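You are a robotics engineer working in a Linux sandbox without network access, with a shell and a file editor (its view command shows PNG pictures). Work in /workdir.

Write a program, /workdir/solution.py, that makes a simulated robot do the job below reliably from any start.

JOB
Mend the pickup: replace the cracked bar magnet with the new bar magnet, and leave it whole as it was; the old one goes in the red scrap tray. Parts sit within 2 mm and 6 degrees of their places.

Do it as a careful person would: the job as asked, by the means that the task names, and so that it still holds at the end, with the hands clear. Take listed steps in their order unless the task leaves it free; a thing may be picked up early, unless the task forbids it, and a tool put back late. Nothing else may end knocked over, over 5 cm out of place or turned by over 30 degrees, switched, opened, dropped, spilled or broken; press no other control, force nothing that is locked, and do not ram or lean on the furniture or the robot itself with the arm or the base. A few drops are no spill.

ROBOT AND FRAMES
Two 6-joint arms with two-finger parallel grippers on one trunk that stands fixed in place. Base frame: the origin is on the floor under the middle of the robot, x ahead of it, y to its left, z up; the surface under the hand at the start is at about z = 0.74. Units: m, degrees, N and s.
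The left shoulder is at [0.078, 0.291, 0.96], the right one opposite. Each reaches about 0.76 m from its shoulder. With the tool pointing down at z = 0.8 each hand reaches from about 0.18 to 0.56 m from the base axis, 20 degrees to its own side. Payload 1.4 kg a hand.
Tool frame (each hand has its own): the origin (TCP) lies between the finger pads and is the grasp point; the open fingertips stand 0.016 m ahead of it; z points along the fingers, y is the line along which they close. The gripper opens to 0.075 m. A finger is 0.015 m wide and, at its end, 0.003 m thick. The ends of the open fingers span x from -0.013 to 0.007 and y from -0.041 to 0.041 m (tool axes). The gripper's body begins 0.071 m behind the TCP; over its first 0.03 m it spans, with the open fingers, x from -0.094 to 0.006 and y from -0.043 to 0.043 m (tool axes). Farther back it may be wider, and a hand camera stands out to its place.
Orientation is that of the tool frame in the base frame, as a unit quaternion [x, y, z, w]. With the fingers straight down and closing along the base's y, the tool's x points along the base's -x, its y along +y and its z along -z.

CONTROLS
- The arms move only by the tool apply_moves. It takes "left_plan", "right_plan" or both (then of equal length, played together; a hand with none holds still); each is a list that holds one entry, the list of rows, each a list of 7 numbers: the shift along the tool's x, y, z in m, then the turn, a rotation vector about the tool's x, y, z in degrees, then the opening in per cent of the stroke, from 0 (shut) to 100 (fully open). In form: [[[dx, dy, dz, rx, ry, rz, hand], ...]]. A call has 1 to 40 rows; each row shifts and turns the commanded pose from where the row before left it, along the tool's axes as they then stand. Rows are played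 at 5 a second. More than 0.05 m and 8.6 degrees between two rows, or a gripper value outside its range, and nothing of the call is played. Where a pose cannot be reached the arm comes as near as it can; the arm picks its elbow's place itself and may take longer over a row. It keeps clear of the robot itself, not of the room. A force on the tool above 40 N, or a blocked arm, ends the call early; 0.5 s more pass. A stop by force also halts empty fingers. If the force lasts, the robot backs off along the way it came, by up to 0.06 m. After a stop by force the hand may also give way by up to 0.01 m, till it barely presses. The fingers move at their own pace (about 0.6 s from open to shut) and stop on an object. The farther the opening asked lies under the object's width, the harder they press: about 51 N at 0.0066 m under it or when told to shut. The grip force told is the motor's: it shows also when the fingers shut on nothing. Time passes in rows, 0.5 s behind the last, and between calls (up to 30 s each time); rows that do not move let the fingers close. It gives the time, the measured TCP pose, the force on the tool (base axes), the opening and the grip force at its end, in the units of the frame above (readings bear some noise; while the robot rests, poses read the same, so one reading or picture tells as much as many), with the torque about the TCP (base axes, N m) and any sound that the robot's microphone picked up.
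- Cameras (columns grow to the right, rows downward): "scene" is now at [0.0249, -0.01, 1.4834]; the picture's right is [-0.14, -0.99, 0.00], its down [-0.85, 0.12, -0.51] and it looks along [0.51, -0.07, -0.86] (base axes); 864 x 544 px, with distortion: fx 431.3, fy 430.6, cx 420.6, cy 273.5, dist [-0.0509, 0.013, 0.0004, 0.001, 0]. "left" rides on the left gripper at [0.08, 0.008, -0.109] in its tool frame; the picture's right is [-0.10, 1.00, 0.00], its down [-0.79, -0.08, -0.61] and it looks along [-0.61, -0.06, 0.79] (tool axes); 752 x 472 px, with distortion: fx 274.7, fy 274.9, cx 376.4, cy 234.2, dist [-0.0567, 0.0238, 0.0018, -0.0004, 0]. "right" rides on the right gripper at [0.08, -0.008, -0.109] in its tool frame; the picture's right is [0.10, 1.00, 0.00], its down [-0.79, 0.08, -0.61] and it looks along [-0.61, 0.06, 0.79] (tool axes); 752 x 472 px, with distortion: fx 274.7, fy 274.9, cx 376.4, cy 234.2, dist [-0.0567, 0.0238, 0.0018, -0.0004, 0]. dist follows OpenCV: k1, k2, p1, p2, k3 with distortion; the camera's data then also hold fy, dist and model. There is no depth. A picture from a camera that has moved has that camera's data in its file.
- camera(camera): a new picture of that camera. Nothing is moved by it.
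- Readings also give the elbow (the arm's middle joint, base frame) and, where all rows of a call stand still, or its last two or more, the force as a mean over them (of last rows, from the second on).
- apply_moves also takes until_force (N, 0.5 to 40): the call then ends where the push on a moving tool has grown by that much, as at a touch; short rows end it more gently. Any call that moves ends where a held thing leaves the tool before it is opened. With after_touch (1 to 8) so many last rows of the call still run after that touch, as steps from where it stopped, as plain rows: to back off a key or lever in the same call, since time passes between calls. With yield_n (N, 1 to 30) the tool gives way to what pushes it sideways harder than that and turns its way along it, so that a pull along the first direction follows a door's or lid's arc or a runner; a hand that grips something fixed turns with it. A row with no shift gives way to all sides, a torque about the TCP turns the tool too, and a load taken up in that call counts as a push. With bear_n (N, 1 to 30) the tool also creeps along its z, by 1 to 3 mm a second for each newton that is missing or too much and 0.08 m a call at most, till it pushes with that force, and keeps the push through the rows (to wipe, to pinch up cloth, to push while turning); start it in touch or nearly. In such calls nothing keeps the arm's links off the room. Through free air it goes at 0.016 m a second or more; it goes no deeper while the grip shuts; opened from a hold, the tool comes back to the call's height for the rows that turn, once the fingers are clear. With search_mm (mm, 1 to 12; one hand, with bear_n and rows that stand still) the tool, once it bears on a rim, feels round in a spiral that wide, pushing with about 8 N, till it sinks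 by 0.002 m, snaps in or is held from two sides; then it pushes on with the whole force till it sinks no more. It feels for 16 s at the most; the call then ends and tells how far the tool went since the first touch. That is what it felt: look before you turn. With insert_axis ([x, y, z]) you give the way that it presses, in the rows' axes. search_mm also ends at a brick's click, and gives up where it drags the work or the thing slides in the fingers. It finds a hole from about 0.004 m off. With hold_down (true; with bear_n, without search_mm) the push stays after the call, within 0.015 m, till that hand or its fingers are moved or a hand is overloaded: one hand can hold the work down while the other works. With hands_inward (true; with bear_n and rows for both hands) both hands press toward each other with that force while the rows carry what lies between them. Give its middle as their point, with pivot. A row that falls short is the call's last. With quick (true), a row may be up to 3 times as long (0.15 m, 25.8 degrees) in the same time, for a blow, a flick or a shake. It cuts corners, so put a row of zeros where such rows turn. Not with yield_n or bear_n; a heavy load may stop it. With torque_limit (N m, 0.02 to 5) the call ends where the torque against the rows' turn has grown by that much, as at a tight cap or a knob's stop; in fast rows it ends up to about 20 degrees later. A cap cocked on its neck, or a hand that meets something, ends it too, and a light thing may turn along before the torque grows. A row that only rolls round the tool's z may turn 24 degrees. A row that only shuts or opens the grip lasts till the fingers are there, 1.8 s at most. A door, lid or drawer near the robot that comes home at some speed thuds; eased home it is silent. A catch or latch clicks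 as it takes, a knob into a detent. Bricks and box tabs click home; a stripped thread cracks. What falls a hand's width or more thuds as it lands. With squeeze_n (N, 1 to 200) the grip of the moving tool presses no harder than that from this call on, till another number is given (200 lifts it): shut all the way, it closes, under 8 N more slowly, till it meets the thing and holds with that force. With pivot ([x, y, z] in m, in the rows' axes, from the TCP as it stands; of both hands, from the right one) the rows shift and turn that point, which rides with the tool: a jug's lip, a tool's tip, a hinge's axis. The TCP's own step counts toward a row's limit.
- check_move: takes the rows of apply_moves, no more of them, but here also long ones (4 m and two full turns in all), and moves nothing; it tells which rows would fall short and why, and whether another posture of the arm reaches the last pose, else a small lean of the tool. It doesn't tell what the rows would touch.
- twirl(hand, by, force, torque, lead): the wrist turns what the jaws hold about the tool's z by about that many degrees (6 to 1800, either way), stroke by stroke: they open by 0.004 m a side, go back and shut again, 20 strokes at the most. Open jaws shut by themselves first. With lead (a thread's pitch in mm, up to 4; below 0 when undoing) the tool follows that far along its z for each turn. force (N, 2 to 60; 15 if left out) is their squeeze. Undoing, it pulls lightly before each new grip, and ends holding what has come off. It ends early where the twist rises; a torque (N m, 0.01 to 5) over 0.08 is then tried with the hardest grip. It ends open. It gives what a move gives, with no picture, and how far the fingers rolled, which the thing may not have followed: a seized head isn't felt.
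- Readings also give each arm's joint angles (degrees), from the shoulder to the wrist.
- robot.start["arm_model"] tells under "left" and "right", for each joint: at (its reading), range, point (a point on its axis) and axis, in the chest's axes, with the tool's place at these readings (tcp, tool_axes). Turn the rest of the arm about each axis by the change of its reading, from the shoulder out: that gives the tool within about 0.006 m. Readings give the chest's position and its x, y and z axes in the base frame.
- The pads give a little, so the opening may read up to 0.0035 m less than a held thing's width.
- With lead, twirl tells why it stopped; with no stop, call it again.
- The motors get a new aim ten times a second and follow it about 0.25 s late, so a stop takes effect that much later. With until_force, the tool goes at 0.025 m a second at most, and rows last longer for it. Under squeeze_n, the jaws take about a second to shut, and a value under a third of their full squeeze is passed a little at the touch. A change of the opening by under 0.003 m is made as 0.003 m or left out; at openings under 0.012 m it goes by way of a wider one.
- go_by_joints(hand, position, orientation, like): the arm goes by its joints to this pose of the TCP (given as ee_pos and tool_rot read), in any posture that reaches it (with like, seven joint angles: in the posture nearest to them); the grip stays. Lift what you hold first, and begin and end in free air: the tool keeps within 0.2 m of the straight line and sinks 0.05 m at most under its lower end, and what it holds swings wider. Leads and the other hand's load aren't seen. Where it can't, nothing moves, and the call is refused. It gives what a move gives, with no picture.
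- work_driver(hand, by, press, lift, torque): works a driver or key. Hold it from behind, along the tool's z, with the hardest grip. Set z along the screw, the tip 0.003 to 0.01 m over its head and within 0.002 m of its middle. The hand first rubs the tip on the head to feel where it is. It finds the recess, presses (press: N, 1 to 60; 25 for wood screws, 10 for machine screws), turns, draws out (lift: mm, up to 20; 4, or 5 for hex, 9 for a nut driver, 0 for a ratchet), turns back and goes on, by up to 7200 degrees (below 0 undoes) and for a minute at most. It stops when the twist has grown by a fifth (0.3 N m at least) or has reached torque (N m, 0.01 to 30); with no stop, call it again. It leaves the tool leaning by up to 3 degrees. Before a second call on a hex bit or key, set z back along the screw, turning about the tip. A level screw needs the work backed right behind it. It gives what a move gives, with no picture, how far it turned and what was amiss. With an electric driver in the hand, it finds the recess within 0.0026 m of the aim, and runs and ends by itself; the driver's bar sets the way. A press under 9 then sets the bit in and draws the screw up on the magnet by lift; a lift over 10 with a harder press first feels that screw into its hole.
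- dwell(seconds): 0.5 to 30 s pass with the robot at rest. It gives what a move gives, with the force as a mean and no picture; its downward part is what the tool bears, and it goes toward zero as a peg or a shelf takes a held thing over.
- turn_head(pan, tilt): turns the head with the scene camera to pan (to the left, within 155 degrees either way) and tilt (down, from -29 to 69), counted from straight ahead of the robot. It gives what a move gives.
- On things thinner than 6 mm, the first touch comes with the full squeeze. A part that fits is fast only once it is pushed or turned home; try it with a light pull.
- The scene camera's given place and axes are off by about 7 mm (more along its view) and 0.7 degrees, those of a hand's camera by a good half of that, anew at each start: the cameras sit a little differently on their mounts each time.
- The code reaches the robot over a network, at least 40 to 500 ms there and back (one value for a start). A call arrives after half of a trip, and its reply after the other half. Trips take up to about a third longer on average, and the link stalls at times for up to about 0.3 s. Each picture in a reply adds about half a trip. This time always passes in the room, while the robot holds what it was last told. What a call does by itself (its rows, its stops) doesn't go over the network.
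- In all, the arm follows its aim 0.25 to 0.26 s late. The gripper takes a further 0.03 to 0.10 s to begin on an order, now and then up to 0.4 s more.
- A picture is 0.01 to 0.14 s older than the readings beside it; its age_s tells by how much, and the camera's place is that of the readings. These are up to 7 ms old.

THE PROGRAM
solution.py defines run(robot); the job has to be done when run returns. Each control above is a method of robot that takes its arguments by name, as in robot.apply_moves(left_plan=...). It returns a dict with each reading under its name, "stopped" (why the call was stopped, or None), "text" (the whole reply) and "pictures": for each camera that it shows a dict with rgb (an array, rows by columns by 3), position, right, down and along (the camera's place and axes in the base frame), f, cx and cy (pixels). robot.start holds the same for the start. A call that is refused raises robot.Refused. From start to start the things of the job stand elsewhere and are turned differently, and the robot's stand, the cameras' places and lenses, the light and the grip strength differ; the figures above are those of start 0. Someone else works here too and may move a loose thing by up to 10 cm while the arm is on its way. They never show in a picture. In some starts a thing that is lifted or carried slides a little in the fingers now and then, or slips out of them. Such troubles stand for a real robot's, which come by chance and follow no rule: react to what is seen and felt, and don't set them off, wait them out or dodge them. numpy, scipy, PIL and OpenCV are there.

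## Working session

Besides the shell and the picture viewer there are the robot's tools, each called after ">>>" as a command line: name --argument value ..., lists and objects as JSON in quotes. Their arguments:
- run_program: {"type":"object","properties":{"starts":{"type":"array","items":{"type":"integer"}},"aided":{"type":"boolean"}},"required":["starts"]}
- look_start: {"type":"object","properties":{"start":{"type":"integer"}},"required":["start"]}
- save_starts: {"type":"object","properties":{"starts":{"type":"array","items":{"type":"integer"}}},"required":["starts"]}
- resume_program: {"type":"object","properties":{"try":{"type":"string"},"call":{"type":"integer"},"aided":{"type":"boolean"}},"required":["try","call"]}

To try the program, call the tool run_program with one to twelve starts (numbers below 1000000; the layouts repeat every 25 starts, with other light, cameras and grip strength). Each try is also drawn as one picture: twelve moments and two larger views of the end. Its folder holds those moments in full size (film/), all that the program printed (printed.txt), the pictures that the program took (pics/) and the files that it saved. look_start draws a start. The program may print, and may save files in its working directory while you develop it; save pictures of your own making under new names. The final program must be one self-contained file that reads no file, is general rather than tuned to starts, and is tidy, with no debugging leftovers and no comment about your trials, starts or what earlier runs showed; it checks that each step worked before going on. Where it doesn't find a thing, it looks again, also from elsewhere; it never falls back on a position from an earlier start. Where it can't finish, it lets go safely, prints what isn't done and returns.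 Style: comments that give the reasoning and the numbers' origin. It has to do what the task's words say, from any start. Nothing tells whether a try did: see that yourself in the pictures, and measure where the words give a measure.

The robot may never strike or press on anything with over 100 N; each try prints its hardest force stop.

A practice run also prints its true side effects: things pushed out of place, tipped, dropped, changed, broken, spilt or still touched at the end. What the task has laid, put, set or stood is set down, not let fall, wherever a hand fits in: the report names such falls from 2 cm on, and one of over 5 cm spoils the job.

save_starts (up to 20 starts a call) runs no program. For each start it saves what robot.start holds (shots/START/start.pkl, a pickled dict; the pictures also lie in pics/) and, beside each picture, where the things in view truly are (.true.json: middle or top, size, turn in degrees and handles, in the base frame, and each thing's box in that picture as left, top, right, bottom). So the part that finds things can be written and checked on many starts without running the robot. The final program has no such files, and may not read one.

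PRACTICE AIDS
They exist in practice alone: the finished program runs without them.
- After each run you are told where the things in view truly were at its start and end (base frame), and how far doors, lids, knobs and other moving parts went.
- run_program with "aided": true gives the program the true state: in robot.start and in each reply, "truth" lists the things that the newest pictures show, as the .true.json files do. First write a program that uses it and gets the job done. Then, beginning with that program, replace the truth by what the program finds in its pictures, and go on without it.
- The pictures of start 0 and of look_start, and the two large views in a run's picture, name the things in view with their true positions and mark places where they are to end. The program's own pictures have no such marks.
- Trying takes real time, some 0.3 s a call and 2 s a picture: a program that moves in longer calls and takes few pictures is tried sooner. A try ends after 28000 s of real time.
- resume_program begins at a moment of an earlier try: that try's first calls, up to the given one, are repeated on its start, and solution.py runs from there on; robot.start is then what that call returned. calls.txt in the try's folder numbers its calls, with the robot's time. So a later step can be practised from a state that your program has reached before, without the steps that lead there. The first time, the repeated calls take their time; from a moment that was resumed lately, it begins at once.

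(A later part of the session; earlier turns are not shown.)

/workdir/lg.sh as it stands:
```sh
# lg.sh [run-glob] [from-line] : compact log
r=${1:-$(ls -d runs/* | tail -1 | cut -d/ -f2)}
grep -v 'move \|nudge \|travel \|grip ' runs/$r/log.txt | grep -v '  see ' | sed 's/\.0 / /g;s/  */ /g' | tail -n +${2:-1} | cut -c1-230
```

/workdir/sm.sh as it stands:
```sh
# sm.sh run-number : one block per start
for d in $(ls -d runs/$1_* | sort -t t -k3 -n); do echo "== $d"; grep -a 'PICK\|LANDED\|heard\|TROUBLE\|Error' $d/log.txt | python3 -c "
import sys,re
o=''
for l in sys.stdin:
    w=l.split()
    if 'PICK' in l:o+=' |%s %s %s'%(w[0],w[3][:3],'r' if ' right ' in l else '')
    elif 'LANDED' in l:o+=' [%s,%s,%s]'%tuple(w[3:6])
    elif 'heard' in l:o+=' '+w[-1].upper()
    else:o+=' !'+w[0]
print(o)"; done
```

```bash
cd /workdir && sh sm.sh 066
```

```text
== runs/066_start148
 |4 cov  POP |47 bob  |74 cra  |98 cra r |128 new  [0.4,0.1,0.1] |168 bob  [-0.1,0.1,-0.1] |207 cov  !256 |274 cov  [0.9,1.6,19.1] [-0.0,0.5,1.1] SNAP
== runs/066_start149
 |4 cov  POP |36 bob  |64 cra  |90 cra r |130 new  [-0.2,-0.5,-0.0] |167 bob  [0.9,-0.2,-0.5] |203 cov  [0.0,0.3,1.0] SNAP
== runs/066_start150
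 |4 cov  POP |35 bob  |66 cra r |104 new  [-0.8,-0.1,0.6] |138 bob  [-0.2,0.9,0.1] |175 cov  [-0.3,0.1,1.8] SNAP
== runs/066_start151
 |4 cov  POP |36 bob  |65 cra  |89 cra r !94 |99 cra r !102 |110 cra r |141 new  [-0.2,-0.7,-0.3] |174 bob  [0.0,-0.7,-0.2] |214 cov  [-0.2,-0.0,0.8] SNAP
== runs/066_start152
 |4 cov  POP |43 bob  |69 cra  |99 cra r |131 new  [0.6,0.6,-0.6] |178 bob  [0.4,0.6,-0.3] |218 cov  [-0.9,-1.9,0.8] SNAP
== runs/066_start153
 |4 cov  POP |37 bob  |66 cra  |92 cra r |126 new  [-0.5,0.7,-0.3] |159 bob  [0.2,0.8,-0.0] |198 cov  [0.4,0.1,0.5] SNAP
== runs/066_start154
 |4 cov  POP |38 bob  |68 cra  |94 cra r !99 |104 cra r |138 new  [0.1,-0.5,0.3] |174 bob  [-0.1,0.7,-0.1] |211 cov  [-0.1,0.3,1.2] SNAP
== runs/066_start171
 |4 cov  POP |37 bob  |68 cra  |93 cra r |125 new  [2.8,1.2,4.5] [-0.6,0.5,0.1] |169 bob  [-0.7,0.5,0.3] |203 cov  [-0.4,0.2,1.3] SNAP
== runs/066_start172
 |4 cov  POP |39 bob  |73 cra  |102 cra r |133 new r |163 new  [-0.1,-0.1,-0.6] |205 bob  [0.2,0.5,0.1] |240 cov  [-0.2,0.4,1.1] SNAP
== runs/066_start173
 |4 cov  POP !29 |35 cov  |66 bob  |91 cra  |117 cra r |149 new  [-0.6,0.4,0.5] |185 bob  [1.9,0.4,-1.9] |228 cov  [0.3,0.2,0.1] SNAP
== runs/066_start196
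 |4 cov  POP |35 bob  |62 cra  |90 cra r |122 new  [0.4,0.3,-0.1] |154 bob  [-0.3,0.5,0.5] |200 cov  [0.1,-0.0,0.9] SNAP
== runs/066_start197
 |4 cov  POP |42 bob  |77 cra  |106 cra r |138 new r |166 new  [1.0,2.9,3.5] !274 |293 new  [0.7,0.5,-0.9] |329 bob  !334 |339 bob  [0.5,0.4,-0.5] |396 cov  [0.1,0.0,1.2] SNAP
```

```bash
cd /workdir && cat src/d_arm.py
```

```text
# ---------------------------------------------------------------- one arm

WRIST = np.array([-44, 0, -166]) * MM  # where the last two joints' axes meet, in the tool frame


def tool_pose(position, yaw, lean):
    """The tool pointing down, its camera toward the robot at yaw 0, leaning toward the camera by lean."""
    return frame(position, (0, 0, yaw)) @ frame(turn=(0, np.pi - lean, 0))


class Arm:
    """Moves one arm smoothly, making up for its joints' friction, and looks through its camera."""

    # Half of each joint's dead band and play (degrees): so far its aim must lead before the tool follows.
    BAND = np.array([0.33, 0.95, 0.3, 0.2, 0.36, 0.32])
    # The least turn of each joint that is worth carrying its aim across that band.
    LEAST = np.array([0.05, 0.15, 0.15, 0.15, 0.15, 0.15])

    def __init__(self, robot, hand):
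        self.robot, self.hand = robot, hand
        start = robot.start
        model = start["arm_model"][hand]
        self.used = [k for k, axis in enumerate(model["axis"]) if norm(axis) > 0.5]  # of seven, one is a blank
        chest = np.array(start["chest axes"]).T
        self.model_angles, self.limits = (np.array(model[key])[self.used] for key in ("at", "range"))
        self.pivots = np.array(model["point"])[self.used] @ chest.T + start["chest position"]
        self.axes = np.array(model["axis"])[self.used] @ chest.T
        self.axes /= norm(self.axes, axis=1)[:, None]
        self.model_tool = frame(chest @ model["tcp"] + start["chest position"],
                                Rotation.from_matrix(chest @ np.array(model["tool_axes"]).T).as_rotvec())
        self.error = np.eye(4)  # shift, and turn about the TCP, from the read pose to the seen one
        self.read(start)
        self.aim = self.angles.copy()  # the joint angles of the commanded pose
        self.lag = np.zeros(6)  # by how much the aim leads the joints in free air
        self.slack = np.zeros(6)  # where each joint stands in its dead band, from -1 to 1
        self.grip = 100.0
        self.mount = inv(self.reading) @ Picture(start["pictures"][hand]).pose
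        self.mount_match = 0.0
        self.find_mount(start["pictures"][hand])

    def find_mount(self, data):
        """The camera sits some millimetres off its given place; the fingers in its picture tell where."""
        picture = Picture(data, self.mount)
        seen, match = picture.locate(fingers(self.opening), np.eye(4), spread(4, 4, 4, 0.4, 0.4, 0.4), 45)
        if match > self.mount_match:
            self.mount, self.mount_match = inv(seen) @ self.mount, match

    def forward(self, angles):
        """The tool's pose at these joint angles, and its Jacobian (per radian)."""
        moved, pivots, axes = np.eye(4), [], []
        for axis, pivot, angle in zip(self.axes, self.pivots, (angles - self.model_angles) * DEG):
            pivots.append(apply(moved, pivot))
            axes.append(moved[:3, :3] @ axis)
            turn = frame(turn=axis * angle)
            turn[:3, 3] = pivot - turn[:3, :3] @ pivot
            moved = moved @ turn
        pose = moved @ self.model_tool
        return pose, np.r_[np.cross(axes, pose[:3, 3] - pivots).T, np.transpose(axes)]

    def solve(self, reading, angles):
        """Joint angles near the given ones at which the tool reads so; None if out of reach."""
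        for _ in range(30):
            pose, jacobian = self.forward(angles)
            miss = np.r_[reading[:3, 3] - pose[:3, 3], twist(reading @ inv(pose))[3:]]
            if norm(miss) < 2e-5:
                return angles
            step = np.linalg.solve(jacobian.T @ jacobian + 1e-6 * np.eye(6), jacobian.T @ miss)
            angles = np.clip(angles + step / max(1, np.abs(step).max() / 0.4) / DEG, *self.limits.T)
        return None

    def reach(self, pose):
        """Joint angles for this true pose, from the elbow-up posture; None if out of reach."""
        reading = self.corrected(pose, -1)
        if norm(apply(reading, WRIST) - self.pivots[0]) > 0.62:  # more than the arm's links add up to
            return None
        return self.solve(reading, np.array([0.0, 20, 90, 60, 90, 0]))

    def motor(self, angles):
        """The pose of the wrist's motor in the tool frame; it stays behind as the tool rolls."""
        return frame((WRIST[0], 0, 0), (0, 0, -angles[5] * DEG * (self.axes[5] @ self.model_tool[:3, 2])))

    def corrected(self, pose, sign=1):
        """A read pose as it truly is, or with sign -1 a true pose as it will read."""
        error = self.error if sign > 0 else frame(*-twist(self.error).reshape(2, 3))
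        result = error @ pose
        result[:3, 3] = pose[:3, 3] + error[:3, 3]
        return result

    @property
    def pose(self):
        return self.corrected(self.reading)

    def learn_pose(self, pose, reading=None):
        """The tool was seen to be at this pose, at its present reading or at an earlier one."""
        reading = self.reading if reading is None else reading
        self.error = pose @ inv(reading)
        self.error[:3, 3] = pose[:3, 3] - reading[:3, 3]

    def read(self, reply):
        self.reply = reply
        self.opening, self.push = reply[self.hand + "_opening"], reply[self.hand + "_wrist_force"][2]
        self.reading = frame(reply[self.hand + "_ee_pos"],
                             Rotation.from_quat(reply[self.hand + "_tool_rot"]).as_rotvec())
        rounded = np.array(reply[self.hand + "_joint angles"])[self.used]
        exact = self.solve(self.reading, rounded)
        self.angles = rounded if exact is None else exact

    def play(self, aims, **options):
        """Play one row for each of these aims."""
        poses = [self.forward(angles)[0] for angles in [self.aim, *aims]]
        rows = [[*(twist(inv(a) @ b) / (1, 1, 1, DEG, DEG, DEG)).tolist(), self.grip]
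                for a, b in zip(poses, poses[1:])]
        self.read(self.robot.apply_moves(**{self.hand + "_plan": [rows]}, **options))
        self.aim = aims[-1].copy()
        if self.reply["stopped"] or "out of reach" in self.reply["text"]:
            self.aim = self.angles + self.lag  # the robot has given up the rest of the command
            raise Trouble(f"the {self.hand} arm stopped: {self.reply['stopped'] or 'out of reach'}")

    def follow(self, waypoints, contact=False):
        """Go along these joint angles, easing in and out, since an abrupt stop leaves the arm swinging.

        With contact, what the arm falls short by is put down to a touch and not to its own sag."""
        path = np.array([self.angles, *waypoints])
        poses = [self.forward(angles)[0] for angles in path]
        steps = np.array([twist(inv(a) @ b) for a, b in zip(poses, poses[1:])])
        rows = np.max([norm(steps[:, :3], axis=1) / 0.018, norm(steps[:, 3:], axis=1) / (4 * DEG),
                       np.abs(np.diff(path, axis=0)).max(1) / 4], axis=0)
        marks = np.r_[0, np.cumsum(rows + 1e-6)]
        if marks[-1] > 45:  # too much for the 40 rows of one call
            self.follow(waypoints[:len(waypoints) // 2], contact)
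            return self.follow(waypoints[len(waypoints) // 2:], contact)
        count = int(np.clip(marks[-1] + 5, 5, 38))
        eased = marks[-1] * (1 - np.cos(np.pi * np.arange(count + 1) / count)) / 2
        track = np.array([np.interp(eased, marks, column) for column in path.T]).T
        before, slack, aims = self.angles, self.slack, []
        for a, b in zip(track, track[1:]):
            slack = np.clip(slack + np.clip(2 * (b - a) / self.LEAST, -1, 1), -1, 1)
            aims.append(b + self.lag + (slack - self.slack) * self.BAND)
        self.play(aims + aims[-1:] * 2)
        if track[-1, 2] < 35:  # with the elbow nearly straight, the arm swings on for a second or two
            self.play(aims[-1:] * 8)
        lag = aims[-1] - track[-1] if contact else self.aim - self.angles
        within = np.clip(self.slack + (lag - self.lag) / self.BAND, -1, 1)
        moved = self.angles - before
        self.slack = np.where((np.abs(track - before).max(0) > 1) | contact, slack,
                              np.where(np.abs(moved) > 0.12, np.sign(moved), within))
        self.lag = lag

    def line(self, start, goal, angles):
        """Joint angles along the straight way between two true poses; None if it leaves the reach."""
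        turn = twist(inv(start) @ goal)[3:]
        count = 1 + int(max(norm(goal[:3, 3] - start[:3, 3]) / 0.01, norm(turn) / (10 * DEG)))
        way = []
        for share in np.arange(1, count + 1) / count:
            pose = start @ frame(turn=turn * share)
            pose[:3, 3] += share * (goal[:3, 3] - start[:3, 3])
            angles = self.solve(self.corrected(pose, -1), angles)
            if angles is None:
                return None
            way.append(angles)
        return way

    def move(self, goal, contact=False):
        way = self.line(self.pose, goal, self.angles)
        if way is None:
            raise Trouble(f"the {self.hand} arm does not reach {goal[:3, 3].round(3)}")
        self.follow(way, contact)

    def retreat(self, shift):
        """Move by this shift; where the arm is too stretched for that, toward the shoulder as well."""
        inward = (self.pivots[0] - self.pose[:3, 3]) * (1, 1, 0)
        for share in 0, 0.25, 0.5, 1, 2:
            goal = frame(shift + share * norm(shift) * inward / norm(inward)) @ self.pose
            if way := self.line(self.pose, goal, self.angles):
                return self.follow(way)
        raise Trouble(f"the {self.hand} arm cannot draw back")

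    def nudged(self, goal, angles):
        """Joint angles for the goal's place and heading, with the two stickiest joints left where they are."""
        goal, angles, wanted, free = self.corrected(goal, -1), angles.copy(), [0, 1, 2, 5], [0, 2, 3, 5]
        # With the hand nearly in line with the forearm, the other joints cannot do without them.
        if abs(np.linalg.det(self.forward(angles)[1][wanted][:, free])) < 0.005:
            wanted = free = list(range(6))
        for _ in range(4):
            pose, jacobian = self.forward(angles)
            miss = np.r_[goal[:3, 3] - pose[:3, 3], twist(goal @ inv(pose))[3:]]
            angles[free] += np.linalg.solve(jacobian[wanted][:, free], miss[wanted]) / DEG
        return angles

    def nudge(self, goal, contact=False):
        """A small step, which is the more exact for letting the tool tilt a little."""
        angles = self.nudged(goal, self.angles)
        self.follow([np.where(np.abs(angles - self.angles) < self.LEAST, self.angles, angles)], contact)

    def poise(self, goal, start):
        """Go to the start pose, but with the sticky joints set for the goal, so that nudges get there."""
        angles = self.reach(goal)
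        if angles is None:
            raise Trouble(f"the {self.hand} arm does not reach {goal[:3, 3].round(3)}")
        self.follow([self.nudged(start, angles)])

    def slanted(self, pose, height):
        """The pose so high up the best way down to it, which slants toward the shoulder.

        Elbow and wrist stray together by some millimetres, but along this line, so it decides only when
        the tool gets there and not where."""
        out = pose[:2, 3] - self.pivots[0, :2]
        return frame(height * np.r_[0.45 * out / norm(out), 1]) @ pose

    def sink(self, goal, entry, depth):
        """Go down, at most by depth past the goal, until something bears the hand; returns whether it does.

        The way slants until it is past the height entry over the goal."""
        free = self.push
        for aim in np.arange(entry - 5 * MM, -depth - 12 * MM, -4.5 * MM):
            before = self.pose[2, 3] - goal[2, 3]
            inside = before < entry - 1.5 * MM
            self.nudge(raised(goal, aim) if inside else self.slanted(raised(goal, entry), aim - entry), contact=True)
            height, pressed = self.pose[2, 3] - goal[2, 3], self.push - free
            # In free air the force wavers by 2 N and the hand stays up to 4 mm behind its aim. A leaning wrist
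            # folds rather than press much harder, so the two are added up. A stretched arm may stick for a whole
            # step, so short of the goal it takes more to be believed.
            held_back = pressed + (height - aim) / MM > (7 if height < 3 * MM else 12)
            if pressed > 5.5 or (before - height < 2 * MM and held_back):
                return True
            if height < -depth:
                break
        return False

    def bear(self, force, **options):
        """Let the robot push straight down with this force (N), for 4 s."""
        self.play([self.aim] * 20, bear_n=force, insert_axis=(-self.reading[2, :3]).tolist(), **options)
        self.aim = self.angles + self.lag  # once the push is taken off again, its own aim is back here

    def relax(self):
        """Stop pressing: aim at where the hand is."""
        self.follow([self.angles], contact=True)

    def set_opening(self, opening, **options):
        self.grip = float(np.clip(100 * opening / 0.075, 0, 100))
        self.play([self.aim], **options)

    def look(self):
        """A picture from the hand's camera, in which the fingers are known to be in the way."""
        picture = Picture(self.robot.camera(camera=self.hand)["pictures"][self.hand], self.pose @ self.mount)
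        picture.in_front = [(fingers(self.opening), self.pose, 0.8 * MM)]
        return picture
```

```bash
cd /workdir && cat src/g_job.py
```

```text
# ---------------------------------------------------------------- the job

SQUEEZE = 20  # N: holds the cover against its snap, and is gentle on the winding and the cracked magnet
FAR = spread(10, 10, 8, 2.5, 2.5, 3)  # how far a thing may be from where a hand expects it after a long move
NEAR = spread(2.5, 2.5, 2.5, 1, 1, 1)  # and after a short one


class Job:
    """The steps of the repair, and the choice of the next one."""

    def __init__(self, robot):
        self.robot = robot
        self.arms = [Arm(robot, "left"), Arm(robot, "right")]
        self.bench = Bench(self.arms)
        self.held = None  # the name of the part in a hand, its grasp, and its pose in the tool frame
        self.sighted = set()  # which arm has seen which thing from close by
        self.unsure = {}  # the parts that may lie in any way, each with the pose at which it was last known
        self.in_vain = {name: [] for name in PARTS}  # which way up and where each part was when a hand missed it
        self.fitted = set()  # the parts that a hand has put home; one that fell into its seat is not trusted

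    def doubt(self, name):
        """The part is to be looked for before the work goes on."""
        self.unsure.setdefault(name, self.bench.place[name])
        if name in self.bench.seated:
            self.bench.seated.remove(name)

    # ------------------------------------------------------------ getting about

    @staticmethod
    def aside(arm):
        """Where an arm is out of the head's view of the table, and out of the other arm's way."""
        return tool_pose((0.235, 0.35 if arm.hand == "left" else -0.35, 1.0), 0, 10 * DEG)

    def withdraw(self, but=None):
        for arm in self.arms:
            if arm is not but and norm((self.aside(arm) - arm.pose)[:3, 3]) > 0.05:
                self.travel(arm, self.aside(arm))

    def travel(self, arm, goal):
        """Bring the hand, with what it holds, past all known things to the goal."""
        outline, names = whole_hand(round(arm.opening, 3)).points[::4], []
        if self.held:
            name, grasp, hold = self.held
            outline, names = np.r_[outline, apply(hold, grasp.shape.points[::2])], [name]
        for way in self.bench.route(arm, goal, outline, *names):
            arm.follow(way)

    def landmark(self, pose, within):
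        """The pickup or the tray, if it stands so near to this pose."""
        distance, name = min((norm((self.bench.place[name] - pose)[:2, 3]), name) for name in ("pickup", "tray"))
        return name if distance < within else None

    def approach(self, arm, goal):
        """Travel; on a first visit to the pickup or the tray, stop short and learn how the hand stands there."""
        self.withdraw(but=arm)
        mark = self.landmark(goal, 0.05)
        if mark and (arm.hand, mark) not in self.sighted:
            self.travel(arm, frame(0.2 * (self.aside(arm) - goal)[:3, 3]) @ goal)
            self.sight(arm, self.see_held(arm) if self.held else arm.look(), mark, 1.5 * FAR)
        self.travel(arm, goal)

    @staticmethod
    def back_off(arm, distance):
        """Draw the hand up along its pads, so that they pass by what lies between them."""
        way = np.array([0, 0, 1.0]) - arm.pose[2, 1] * arm.pose[:3, 1]
        arm.retreat(distance * way / norm(way))

    # ------------------------------------------------------------ looking from the head

    def head_views(self):
        """Surveys of the table: straight on, and then from other angles for as long as they are asked for."""
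        for pan, tilt in [(3, 56), (15, 50), (-12, 62)]:
            self.robot.turn_head(pan=pan, tilt=tilt)
            picture = Picture(self.robot.camera(camera="scene")["pictures"]["scene"])
            for arm in self.arms:
                picture.in_front += [(whole_hand(0.075), arm.pose, 0.02),
                                     (MOTOR, arm.pose @ arm.motor(arm.angles), 0.02)]
            yield Survey(picture, whole_table=True)

    def find_all(self, view):
        """The poses of the things that the head sees on the table."""
        bench, found = self.bench, {}
        if "pickup" in bench.place:  # its board is screwed to the table
            view.claim(bench.shape("pickup"), bench.place["pickup"])
        else:
            found["pickup"] = view.find(bench.shape("pickup"), view.dull)
        found["leaflet"] = view.find(LEAFLET, view.other)
        found["tray"] = view.find(TRAY_OUTLINE, view.red, 0.3)  # nothing else is red
        # Parts that are believed to be in the pickup are sought too, but it takes a good match to overrule that.
        for name in "cover", "bobbin":
            least = 0.3 if name in self.unsure else 0.72 if name in bench.seated else 0.55
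            found[name] = view.find(PARTS[name][UPRIGHT], view.colour(name), least)
        found["rest"] = view.find(REST, view.dull & (view.light > 1.1))
        # The magnets differ by their rust; near the border between the two tints, the likelier one is meant.
        poses = [pose for _ in range(2) if (pose := view.find(MAGNET, view.colour(NEW), 0.75)) is not None]
        magnets = sorted(((np.median(view.along(view.tint, pose, MAGNET)), pose) for pose in poses),
                         key=lambda magnet: magnet[0])
        rusty = 0.42 + 0.08 * ((NEW not in bench.seated) - (CRACKED in bench.loose()))
        names = [NEW, CRACKED] if len(magnets) == 2 else [CRACKED if tint > rusty else NEW for tint, _ in magnets]
        found.update(zip(names, (pose for _, pose in magnets)))
        return {name: pose for name, pose in found.items() if pose is not None}

    def survey(self):
        """Bring the places of all things up to date; a part that cannot be seen is left to a hand's camera."""
        bench = self.bench
        missing = {"pickup", "leaflet", "tray", "rest", NEW} - set(bench.place) | {"tray", *bench.loose()}
        for view in self.head_views():
            for name, pose in self.find_all(view).items():
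                old = bench.place.get(name, pose)
                bench.place[name] = pose if name == "leaflet" else aligned(pose, old)
                missing.discard(name)
                if name in PARTS and (bench.way[name] != UPRIGHT or old[2, 3] != TABLE):
                    self.doubt(name)
            bare = cv2.morphologyEx(view.from_above(view.bare), cv2.MORPH_CLOSE, np.ones((4, 4))) > 0.5
            bench.room = cv2.distanceTransform(np.pad(bare, 1).astype(np.uint8), cv2.DIST_L2, 5)[1:-1, 1:-1] * view.CELL
            if missing <= set(self.unsure):
                break
        if never_seen := {"pickup", "tray", NEW} & missing - set(bench.place):
            raise Trouble("the head's camera does not find the " + ", ".join(never_seen))
        for name in missing & set(PARTS):
            self.doubt(name)
        for name in bench.seated:
            bench.place[name] = bench.seat(name)
        if "sill" not in bench.place:
            bench.place["sill"] = view.picture.locate(SILL, bench.place["pickup"], spread(6, 6, 2, 0.3, 0.3, 1), 15)[0]

    # ------------------------------------------------------------ looking from a hand

    def sight(self, arm, picture, name, doubt):
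        """Find a thing in a hand's picture, and learn from it how the hand truly stands."""
        shape, expected = self.bench.shape(name), self.bench.place[name]
        wider, colour = 2 * doubt, None
        if name in PARTS:  # by its edges alone, another part or an end of the board might pass for it
            view = Survey(picture)
            wider, colour = np.minimum(wider, FAR), (view.cream if name == "cover" else view.grey) | ~view.unclaimed
        elif name == "pickup" and self.unsure:  # there is no telling what lies in it
            shape = BARE_BOARD
        tilts = (1, 1, 1, 0.05, 0.05, 1) if shape.size[1] < 8 * MM else 1  # so narrow a thing does not tell them
        pose, match = picture.locate(shape, expected, doubt * tilts, 100 if doubt[0] > 5 * MM else 10, colour)
        if match < 0.62:  # right fits mostly reach this; wrong ones stay under it
            again = picture.locate(shape, expected, wider * tilts, 200, colour)
            pose, match = max((pose, match), again, key=lambda fit: fit[1])
        if name in PARTS:  # in the hand's shadow its edges are faint, but it still stands out by its colour
            inside, around = view.overlap(shape, pose, view.solid & colour)
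            match = max(match, inside - 2 * around - 0.25)
        # No hand is read 25 mm off in height.
        if match < 0.48 or abs((expected @ inv(pose) @ arm.pose - arm.reading)[2, 3]) > 0.025:
            raise Trouble(f"the {arm.hand} hand does not see the {name} where it was")
        # The pickup is fixed, and the tray is taken to be unless it is farther off than a hand can be.
        if name != "pickup" and (name != "tray" or norm((pose - expected)[:2, 3]) > 0.03):
            place = levelled(pose) @ inv(levelled(expected)) @ expected
            self.bench.place[name] = np.vstack([place[:2], expected[2:]])
        arm.learn_pose(self.bench.place[name] @ inv(pose) @ arm.pose)
        picture.move(arm.pose @ arm.mount)
        self.sighted.add((arm.hand, name))

    def see_held(self, arm, close=False):
        """A picture from the hand that holds a part, from which the part's place in the fingers is kept up.

        Close over the pickup, which mirrors and hides the part, only a plain slide is believed."""
        name, grasp, hold = self.held
        picture, pose = arm.look(), arm.pose @ hold
        if abs(arm.opening - grasp.width) > 4.5 * MM:
            raise Trouble(f"the {name} is not in the fingers as it should be")
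        match = picture.fit(grasp.looks, pose, pose, 0.02 * NEAR, (1.5,))[1]
        # One picture hardly tells a part's distance, so it is first taken to have sunk and swung by its weight.
        searches = [(np.minimum(2 * grasp.slide, spread(0.25, 0.25, 3, 3, 3, 0.4)), 15, 0.08),
                    (3 * grasp.slide, 45, 0.15)]
        for doubt, guesses, margin in searches:
            slid, better = picture.locate(grasp.looks, arm.pose @ hold, doubt, guesses)
            if (slid - arm.pose @ hold)[2, 3] > 0.5 * MM:  # nothing slides upward, so it has slid lengthwise
                slid, better = picture.locate(grasp.looks, arm.pose @ hold, grasp.slide * (3, 3, 0.1, 3, 3, 3), guesses)
            if better > max(match + margin, 0.62 if close else 0.45):
                pose, match = slid, better
            if close or match > 0.68:
                break
        self.held = name, grasp, inv(arm.pose) @ pose
        picture.in_front.append((grasp.shape, pose, 1.5 * MM))
        return picture

    def seen_in_seat(self, view, name):
        """How well a hand's view shows this part in its seat: over 0.45 if it is there, under 0.4 if not.

        Its colour counts for little, since the baseplate mirrors and the parts may glare."""
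        shape = PARTS[name][UPRIGHT]
        pose, match = view.picture.locate(shape, self.bench.seat(name), spread(0.7, 0.7, 0.7, 0.5, 0.5, 1), 10)
        return match - 0.2 * (0.75 - view.overlap(shape, pose, view.colour(name))[0])

    def make_out(self, picture, name):
        """Guesses from a hand's picture at a fallen part: their merit, which way up it lies, and its pose."""
        bench, view = self.bench, Survey(picture)
        mask = view.colour(name).copy()
        alike = {"rest"} if name == "cover" else set(bench.loose()) - {"cover", name}  # things of its colour
        for other in alike & set(bench.place):
            mask &= ~view.silhouette(bench.shape(other).corners, bench.place[other], 2)
        # It can be in its seat only if that was free, and if it was last known close by.
        free = (len(bench.seated) <= WHOLE.index(NEW if name == CRACKED else name)
                and norm((self.unsure[name] - bench.seat(name))[:2, 3]) < 0.08)
        shown = picture.shows(bench.seat(name), PARTS[name][UPRIGHT].points).mean()
        guesses = [(free * shown * self.seen_in_seat(view, name), UPRIGHT, bench.seat(name))]
        for way, pose, level, fit in view.fallen(name, mask, bench.place[name][:2, 3], bench.settler(name)):
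            # Each half of it must rest on something, and to lie askew it must lean on something.
            points = PARTS[name][way].points
            halves = [apply(pose, points[points[:, axis] * side > 0]) for axis in (0, 1) for side in ENDS]
            rest = [min(half[:, 2].min() - TABLE, bench.gap(half, name)) for half in halves]
            if not level and bench.gap(apply(pose, points), name) > 5 * MM:
                continue
            back = inv(bench.place["pickup"])
            hidden = bench.shape("pickup").hides((back @ picture.pose)[:3, 3], apply(back @ pose, points), -2 * MM)
            if name == "bobbin" and way == UPRIGHT and np.ptp(view.along(view.light, pose, BOBBIN)) < 0.35:
                way = UPSIDE_DOWN  # its bright pole screws do not show
            odds = level - (way == ON_SIDE and name != "cover")  # a thin part seldom stays on its edge
            guesses.append((fit * (1 - hidden.mean()) + 0.1 * odds - np.mean(np.square(rest)) / 0.012 ** 2, way, pose))
        return [guess for guess in guesses if guess[0] > 0.3]

    def inspect(self, name):
        """Look from close by, and from more sides if need be, how a part has come to lie."""
        bench, guesses = self.bench, []
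        bench.way[name], places = UPRIGHT, (bench.place[name], self.unsure[name])
        for quarters in 1, 0:  # seen across its width, it shows best which way up it is
            for rough in places:
                above = turned(levelled(rough, TABLE + 0.09), quarters)
                views = list(bench.options(name, [above]))
                if not views or any(merit > 0.6 for merit, _, _ in guesses):
                    continue
                arm, bench.place[name] = views[0].arm, rough
                self.approach(arm, above @ views[0].pose)
                arm.set_opening(0.075)
                picture = arm.look()
                if mark := self.landmark(above, 0.13):
                    with suppress(Trouble):  # the part may hide it
                        self.sight(arm, picture, mark, FAR)
                for merit, way, pose in self.make_out(picture, name):  # a guess that has misled counts for less
                    tries = sum(way == how and norm((pose - where)[:3, 3]) < 0.015 for how, where in self.in_vain[name])
                    guesses.append((merit - 0.1 * min(tries, 3), way, pose))
        if not guesses:  # the next search is to begin elsewhere
            self.unsure[name] = levelled(self.unsure[name]) @ frame((0.1, 0, 0), (0, 0, 2.4))
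            raise Trouble(f"the {name} cannot be found")
        _, way, pose = max(guesses, key=lambda guess: guess[0])
        before = self.unsure.pop(name)
        bench.way[name], bench.place[name] = way, pose if way == ON_SIDE else aligned(pose, before)
        if bench.in_seat(name, pose):
< truncated lines 243-280 >
...      if (norm((bench.place[name] - planned)[:2, 3]) > 0.025
                and bench.effort(name, grasp, bench.place[name]) > bench.effort(name, grasp, planned) + 2):
            raise Trouble(f"the {name} has been moved to where it has to be taken in another way")
        goal = self.steer(arm, look, goal, entry, 1.8 * MM)
        if grasp.on_top or (grasp.tips < MM and not (name == "bobbin" and name in bench.seated)):
            return arm.sink(goal, entry, 0.012) and not bench.askew(name)
        blocked = arm.sink(goal, entry, -3 * MM)
        for _ in range(4):
            goal = look()
            if blocked or arm.pose[2, 3] - goal[2, 3] < 1.2 * MM:
                break
            arm.nudge(raised(goal, -MM))
        if arm.pose[2, 3] - goal[2, 3] > 6 * MM:
            raise Trouble(f"the fingers do not get down the sides of the {name}")
        return False

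    def pick(self, name, grasp):
        """Take a part, check by the opening that it is held, and lift it clear."""
        arm, bench = grasp.arm, self.bench
        grounded = self.reach_for(name, grasp)
        arm.set_opening(0, squeeze_n=SQUEEZE)
        arm.relax()
        if name in (NEW, CRACKED) and abs(arm.opening - grasp.width) > 4 * MM:
            # A magnet's outline is much the same when it lies on its side; its width tells.
            bench.way[name] = UPRIGHT if bench.way[name] == ON_SIDE else ON_SIDE
            grasp = Grasp(arm, bench.shape(name), grasp.quarters, grasp.lean, grasp.offset)
        if abs(arm.opening - grasp.width) > 4 * MM:
            arm.set_opening(grasp.opening)
            self.doubt(name)
            raise Trouble(f"the fingers missed the {name}")
        if name in bench.seated:
            self.sight(arm, arm.look(), "pickup", NEAR)
        # The pads have centred the part; along them it lies as it was last seen.
        offset = twist(grasp.pose @ inv(arm.pose) @ bench.place[name]) * grasp.free
        doubt = grasp.slide * (2, 2, 1, 1, 1, 1)
        if grounded:  # the fingertips tell its height better than a picture would
            offset[2], doubt[2] = 0, 0.1 * MM
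        pose = arm.pose @ inv(grasp.pose) @ frame(offset[:3], offset[3:])
        if name in bench.seated:
            bench.seated.remove(name)
        else:
            pose = arm.look().locate(grasp.looks, pose, doubt, 40)[0]
        self.held = name, grasp, inv(arm.pose) @ pose
        self.fitted.discard(name)
        # Straight up until the part is over the pins, 44 mm high; from the table, just off it.
        arm.retreat(np.array([0, 0, max(0.02, (TABLE + 0.06 - pose[2, 3]) * bench.over("pickup", pose))]))
        self.see_held(arm)

    def drag(self, name, press, shift):
        """Pull a part out of a tight corner, with the shut fingers pressed on its top."""
        arm, bench = press.arm, self.bench
        self.reach_for(name, press)
        bench.place[name] = shift @ bench.place[name]
        self.doubt(name)
        arm.lag = arm.aim - arm.angles  # so that it goes on pressing
        arm.move(shift @ arm.pose, contact=True)
        self.back_off(arm, 0.04)

    # ------------------------------------------------------------ putting down

    def let_go(self):
        """Take the pressure off, open the fingers, and draw them up past the part."""
        name, grasp, hold = self.held
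        arm = grasp.arm
        arm.relax()
        self.bench.place[name] = levelled(arm.pose @ hold)
        arm.set_opening(grasp.opening)
        self.held = None
        self.back_off(arm, grasp.shape.size[2] + 0.02)

    def check_spot(self, view, goal):
        """Someone may have left a thing at the goal since the head saw it free; then it is taken off the map."""
        name, grasp, _ = self.held
        half_x, half_y, _ = grasp.shape.size / MM
        taken = cv2.erode((view.solid & view.unclaimed).astype(np.uint8), np.ones((7, 7)))  # no specks or scratches
        if taken[view.silhouette(ring(half_x + 12, half_y + 16, 3, 15), levelled(goal))].sum() > 20:
            beyond = norm(Survey.CELLS - goal[:2, 3], axis=1).reshape(Survey.SIZE) - 0.07
            self.bench.room = np.minimum(self.bench.room, beyond)
            raise Trouble(f"something lies where the {name} was to be set down")

    def lay_down(self, goal):
        """Set the held part down on the table or in the tray; from a tilted goal it comes to lie the other way up."""
        name, grasp, _ = self.held
        arm, bench = grasp.arm, self.bench
        scrap, level = bench.over("tray", goal), goal[2, 2] > 0.99
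        if scrap:
            within = inv(bench.place["tray"]) @ goal
            self.approach(arm, raised(goal, 0.045) @ inv(self.held[2]))
            self.sight(arm, self.see_held(arm), "tray", FAR)
            goal = bench.place["tray"] @ within
            arm.move(raised(goal, 0.02) @ inv(self.held[2]))
        else:
            self.travel(arm, raised(goal, 0.035) @ inv(self.held[2]))
            picture = self.see_held(arm)
            if level:  # otherwise the gripper hides the spot
                self.check_spot(Survey(picture), goal)
        tool = goal @ inv(self.held[2])
        arm.poise(tool, raised(tool, 0.01))
        if not arm.sink(tool, 8 * MM, 0.025):
            raise Trouble(f"nothing bears the {name}")
        if goal[2, 2] < 0:
            self.lean_over(arm, goal)
        self.let_go()
        if not level:
            return self.doubt(name)
        bench.place[name][2, 3] = goal[2, 3]
        self.sight(arm, arm.look(), name, FAR)
        if scrap and bench.over("tray", bench.place[name]):
            del bench.place[name]

    def lean_over(self, arm, goal):
        """Lay a part that stands on its end down toward the hand; it swivels between the loosened pads."""
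        _, grasp, hold = self.held
        start, corners = arm.pose, apply(arm.pose @ hold, grasp.shape.corners)
        foot, pads = corners[corners[:, 2].argmin()], apply(start, np.array([0, 0, 8 * MM]))
        axis = np.cross((0, 0, 1), goal[:3, 2])
        axis /= norm(axis)
        way = [arm.angles]
        for share in np.linspace(0.1, 1, 10):
            # The hand rises by half the angle meanwhile, which keeps the gripper's body off the table.
            swing, rise = (frame(turn=axis * share * angle) for angle in (STEEP - 4 * DEG, -STEEP / 2))
            pose = frame(foot + apply(swing, pads - foot)) @ rise @ frame(-pads) @ start
            way.append(arm.solve(arm.corrected(pose, -1), way[-1]))
            if way[-1] is None:
                raise Trouble(f"the {arm.hand} arm does not reach far enough to turn the part over")
        arm.set_opening(0, squeeze_n=3)
        arm.follow(way[1:], contact=True)

    def insert(self, seat):
        """Lower the held part into its seat in the pickup."""
        name, grasp, _ = self.held
        arm, bench = grasp.arm, self.bench
        # How high over its seat a part first meets what guides it: the spacers, the pins, the bobbin.
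        entry = {MAGNET: 4.5 * MM, BOBBIN: 8 * MM, COVER: 18.6 * MM}[grasp.shape]
        # How likely the part fits at each spot round where it seems to; the hold is known least lengthwise.
        spots = np.mgrid[-4:4.1:0.2, -4:4.1:0.2].transpose(1, 2, 0) * MM
        chance = (1 + ((spots / (0.9 * MM, 0.5 * MM)) ** 2).sum(2) / 3) ** -2.5

        def look(doubt=NEAR):
            self.sight(arm, self.see_held(arm, doubt is NEAR), "pickup", doubt)
            return seat @ frame((*aimed, 0)) @ inv(self.held[2])

        self.approach(arm, raised(seat, entry + 0.035) @ inv(self.held[2]))
        for _ in range(8):
            aimed = spots.reshape(-1, 2)[cv2.GaussianBlur(chance, (0, 0), 3).argmax()]
            arm.sink(self.steer(arm, look, look(FAR), entry, 0.6 * MM), entry, 0.015)
            picture = arm.look()
            picture.in_front.append((grasp.shape, arm.pose @ self.held[2], 1.5 * MM))
            self.sight(arm, picture, "pickup", NEAR)
            landed = (inv(seat) @ arm.pose @ self.held[2])[:3, 3]
            if landed[2] < (2 if grasp.shape is MAGNET else 4) * MM and (name != "cover" or self.press_home(arm)):
                break
            hold = self.held[2]
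            arm.move(raised(arm.pose, entry + 0.028 - landed[2]))
            self.see_held(arm)
            # It fits neither at the aim nor where it then slid to; the seats have 0.8 mm of play.
            apart, certainty = np.minimum(*(norm(spots - tried, axis=2) for tried in (aimed, landed[:2]))), 0.85
            swivel = twist(inv(hold) @ self.held[2])[4]
            if grasp.shape is MAGNET and abs(swivel) > 1.5 * DEG:  # the end that has risen lay on a spacer
                apart, certainty = np.maximum(0, (spots[..., 0] - aimed[0]) * np.sign(swivel)), 0.97
            chance *= 1 - certainty * np.exp(-(apart / (0.8 * MM)) ** 4)
        else:
            raise Trouble(f"the {name} does not go into its seat")
        self.let_go()
        bench.seated.append(name)
        bench.place[name] = seat
        self.fitted.add(name)
        picture = arm.look()
        self.sight(arm, picture, "pickup", 2 * NEAR)
        if self.seen_in_seat(Survey(picture), name) < 0.42:
            self.doubt(name)

    @staticmethod
    def press_home(arm):
        """Push the cover down ever harder; returns whether it was heard to snap on."""
        for force in 14, 18, 22, 26, 30:  # push fits take up to 30 N
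            arm.bear(force, squeeze_n=2 * SQUEEZE)
            if snapped := "snap" in arm.reply["text"]:
                break
        arm.bear(1, squeeze_n=SQUEEZE)  # in the harder grip the cover's walls would pinch the bobbin
        return snapped

    # ------------------------------------------------------------ the order of work

    def next_move(self):
        """The part to move next and where to, or None when all is done."""
        bench, seated = self.bench, self.bench.seated
        in_the_way = [name for name in bench.loose() if bench.askew(name) or name == CRACKED]
        if in_the_way or seated != WHOLE[:len(seated)]:
            name = (in_the_way or seated)[-1]
            return name, "tray" if name == CRACKED else "table"
        if seated and seated[-1] not in self.fitted:
            return seated[-1], "pickup"
        if seated == WHOLE:
            return None
        name = WHOLE[len(seated)]
        return name, "pickup" if bench.way[name] == UPRIGHT else "upright"

    def transfer(self, name, target):
        """Move a part to its target, or a step nearer to it."""
        bench = self.bench
        grasp, goal = bench.plan(name, target) or (None, None)
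        try:
            if grasp is None:
                return self.drag(name, *bench.plan_drag(name))
            self.pick(name, grasp)
        except Trouble:
            bench.failures[grasp] += 1
            if not self.held:
                self.in_vain[name].append((bench.way[name], bench.place[name]))
                if len(self.in_vain[name]) > 1:  # it has not merely been moved
                    self.doubt(name)
            raise
        if self.held[1] is not grasp:  # it lay another way up than it seemed to
            self.take_stock()
        elif bench.in_seat(name, goal):
            self.insert(goal)
        else:
            self.lay_down(goal)

    def begin(self):
        """Take the arms aside, survey the table, and learn from the first pictures how the hands stand."""
        pictures = [Picture(self.robot.start["pictures"][arm.hand], arm.pose @ arm.mount) for arm in self.arms]
        starts = [arm.reading for arm in self.arms]
        for arm in self.arms:
            arm.follow([arm.reach(self.aside(arm))])
        self.survey()
        shape, place = self.bench.shape("pickup"), self.bench.place["pickup"]
        for arm, picture, start in zip(self.arms, pictures, starts):
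            picture.in_front = [(fingers(arm.opening), start, 2 * MM)]
            pose, match = picture.locate(shape, place, spread(20, 20, 20, 3.5, 3.5, 3.5), 120)
            if match > 0.6:
                arm.learn_pose(place @ inv(pose) @ start, start)

    def take_stock(self):
        """Empty the hands, take them aside and look over the table anew."""
        if self.held:
            name, grasp, hold = self.held
            grasp.arm.play([grasp.arm.aim] * 4)  # time for empty fingers to shut
            self.bench.place[name] = levelled(grasp.arm.pose @ hold)
            if abs(grasp.arm.opening - grasp.width) > 4.5 * MM:
                self.held = None
                self.doubt(name)
            elif plan := self.bench.plan(name, "table", grasp):
                self.lay_down(plan[1])
            else:
                self.release()
        for arm in self.arms:
            if arm.pose[2, 3] < TABLE + 0.08:
                arm.set_opening(arm.opening + 4 * MM)
                self.back_off(arm, TABLE + 0.1 - arm.pose[2, 3])
        self.withdraw()
        self.survey()

    def release(self):
        """Lower the held part where it is until something bears it, and let it go."""
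        name, grasp, _ = self.held
        grasp.arm.sink(grasp.arm.pose, 2 * MM, grasp.arm.pose[2, 3] - TABLE)
        self.let_go()
        self.doubt(name)

    def work(self):
        """Go on until a last look finds nothing left to do, or until there has been too much trouble."""
        first, troubles, checked = self.begin, [], False
        for _ in range(50):  # a job without mishaps takes about ten rounds
            try:
                if first:
                    first()
                    first = None
                elif self.unsure:
                    self.inspect(next(iter(self.unsure)))
                elif move := self.next_move():
                    checked = False
                    self.transfer(*move)
                elif not checked:
                    first, checked = self.take_stock, True
                else:
                    return print("Done: the new magnet is in the pickup, and the cracked one is in the scrap tray.")
            except (*MISHAPS, self.robot.Refused) as trouble:
                troubles.append(str(trouble))
                first = self.take_stock
                if len(troubles) > 12:
                    break
        self.give_up(troubles)

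    def give_up(self, troubles):
        """Set down what is held, clear the hands, and say what is left undone."""
        bench = self.bench
        with suppress(*MISHAPS, self.robot.Refused):
            if self.held:
                self.release()
            self.withdraw()
        undone = {"the cracked magnet is not in the scrap tray": CRACKED in [*bench.place, *bench.seated],
                  "the new magnet is not in the pickup": NEW not in bench.seated,
                  "the pickup is not put together again": "cover" not in self.fitted or bench.seated != WHOLE}
        print("Not finished:", "; ".join([text for text in undone if undone[text]] + troubles[-1:]))


def run(robot):
    Job(robot).work()
```

```bash
cd /workdir && sh lg.sh 066_start197 | sed -n '1,200p' | cut -c1-200 | grep -n -B14 -A6 'TROUBLE' | head -80; sed -n 240,282p src/g_job.py
```

```text
22-138 288 PICK new magnet right lean 25 ends True off 0 way 0 at 546.4 -51.8 740 -0 -0 -107.9
23-148 310 steer -2.3 -0.9 h24 y0.4 | 0.4 -0.5 h16 y-0.1 | 0.3 0.2 h4 y-0.2 m0.60 tilt 0.5 -0.2 elbow 50
24-155 321 SLID -0 -0 0.4 3.1 0.1 -0 0.86 
25-155 321 LAY 440 0 740 0 0 0.0
26-166 345 TRANSFER new magnet -> pickup
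27-166 345 PICK new magnet left lean 30 ends False off 0 way 0 at 441.8 0.9 740 0 0 0.8
28-177 378 steer 7.7 3.8 h19 y0.2 | 5.5 2.1 h15 y0.1 | 0.5 0.9 h10 y0.3 m0.66 tilt 2.4 3.2 elbow 79
29-184 389 INSERT
30-206 432 SLID 1.1 -0.1 0 0.1 1.1 -0.2 0.71 
31-209 437 SLID -0 -0 -0.8 0 -1.8 0 0.82 
32-221 458 steer -1.4 -0.5 h24 y-0.4 | -2.8 0.2 h11 y0.2 | 1 0.4 h14 y0.2 | 3.5 1 h6 y-0.1 | 1.1 1 h6 y-0.3 | 1.4 -0.6 h0 y-0 | -4.3 -1.2 h13 y-0.1 | -0.4 -0.5 h12 y0 | 2 0.5 h13 y-0.2 | 2.1 0.5 h8 y-0.2
33-226 467 LANDED 1 2.9 3.5 0.3 -2 -0.1 
34-263 528 SLID 1.5 -0 0 0.3 1.8 -0.2 0.65 
35-269 538 SLID -0 -0 -1 0.1 -2.4 0.1 0.91 
36:274 549 TROUBLE the left hand does not settle over its goal
37-274 549 steer -2.7 1.1 h28 y0 | 0.5 1 h25 y0 | 1.2 -0.2 h13 y-0.1 | -0.2 -1.2 h7 y-0.2 | 2.6 -0.5 h7 y-0.1 | -1.4 1.2 h4 y0.1 | -2.7 1 h9 y0.1 | -1.3 -0.4 h8 y-0.1 | -1.2 -0.7 h8 y-0.1 | 4.5 -0.1 h6 y
38-275 550 LAY 450 120 740 0 0 -89.7
39-293 589 ODD 
40-293 589 SURVEY body 0 0 0; pickup 536 80 -90; leaflet 612 227 -90; tray 480 -182 171; rest 467 -92 -90; new magnet 450 119 -90; bobbin 493 306 -42; cover 452 223 -90; sill 539 80 -89
41-293 589 TRANSFER new magnet -> pickup
42-293 589 PICK new magnet left lean 30 ends False off 0 way 0 at 449.9 119.5 740 0 0 -89.7
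43-302 612 steer -3.4 -1.4 h24 y-0.5 | 1.2 -1.1 h21 y-0.1 | 0.6 -0.8 h11 y0.4 m0.77 tilt -0.3 0.8 elbow 89
44-309 623 INSERT
45-312 630 SLID -0 -0.1 -1.2 0.1 -3.3 0.2 0.80 
46-321 643 steer -1.5 -0.6 h20 y0.1 | -0.5 -0.4 h14 y0.1 | 2 0.3 h6 y-0.2 | -0.1 0.2 h3 y-0.2 m0.62 tilt -0.1 -0 elbow 39
47-325 650 LANDED 0.7 0.5 -0.9 0 -1 0.2 
48-329 656 in seat new magnet 0.69
49-329 656 TRANSFER bobbin -> pickup
50-329 656 PICK bobbin left lean 35 ends False off 0 way 0 at 493.1 305.6 740 0 0 -41.8
51:334 666 TROUBLE the left hand does not see the bobbin where it was
52-334 666 steer m0.18 tilt -4 2.1 elbow 96
53-339 677 ODD 
54-339 677 SURVEY body 0 0 0; pickup 536 80 -90; leaflet 612 227 -90; tray 480 -182 170; rest 467 -92 -89; new magnet 536 80 -90; bobbin 526 258 -42; cover 452 223 -90; sill 539 80 -89
55-339 677 TRANSFER bobbin -> pickup
56-339 677 PICK bobbin left lean 30 ends False off 0 way 0 at 525.8 257.6 740 0 0 -42.0
57-348 699 steer 4 -0.9 h24 y-0.9 | 0.9 -1.4 h20 y-0.1 | -0.4 0 h10 y0.1 m0.73 tilt 0.1 2.8 elbow 85
        before = self.unsure.pop(name)
        bench.way[name], bench.place[name] = way, pose if way == ON_SIDE else aligned(pose, before)
        if bench.in_seat(name, pose):
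            bench.seated.append(name)
        elif name == CRACKED and bench.over("tray", pose) and pose[2, 3] < TABLE + 0.015:
            del bench.place[name]

    # ------------------------------------------------------------ taking hold

    @staticmethod
    def steer(arm, look, goal, entry, aside):
        """Line the hand up, to within aside, for passing at the height entry over the pose that look() gives."""
        arm.poise(goal, arm.slanted(raised(goal, entry), 0.024))
        for step in range(14):
            goal = look()
            gate = raised(goal, entry)
            height = arm.pose[2, 3] - gate[2, 3]
            miss = norm((arm.slanted(gate, height) - arm.pose)[:2, 3])
            # A turn about the upright counts by what it does to a part's ends, 30 mm out.
            miss = np.hypot(miss, 0.03 * twist(goal @ inv(arm.pose))[5])
            if MM < height < 0.012 and miss < aside * (1 + step / 12):  # the longer it takes, the less is asked
                return goal
            # Steps that all lead downward keep the joints on one side of their play.
            drop = 9 * MM if miss < 2 * aside else 4 * MM
            arm.nudge(arm.slanted(gate, 0.014 if height < 4 * MM else max(height - drop, min(height, 6 * MM))))
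        raise Trouble(f"the {arm.hand} hand does not settle over its goal")

    def reach_for(self, name, grasp):
        """Bring the fingers to their place at a part; returns whether their tips stand on what it lies on."""
        arm, bench = grasp.arm, self.bench

        def look(doubt=NEAR):
            self.sight(arm, arm.look(), "pickup" if name in bench.seated else name, doubt)
            return bench.place[name] @ grasp.pose

        entry = grasp.shape.size[2] - grasp.tips - 2 * MM  # from there on, the part is between the fingertips
        planned = bench.place[name]
        arm.set_opening(grasp.opening)
        self.approach(arm, raised(planned @ grasp.pose, entry + 0.047))
        goal = look(FAR)
        if (norm((bench.place[name] - planned)[:2, 3]) > 0.025
                and bench.effort(name, grasp, bench.place[name]) > bench.effort(name, grasp, planned) + 2):
            raise Trouble(f"the {name} has been moved to where it has to be taken in another way")
```

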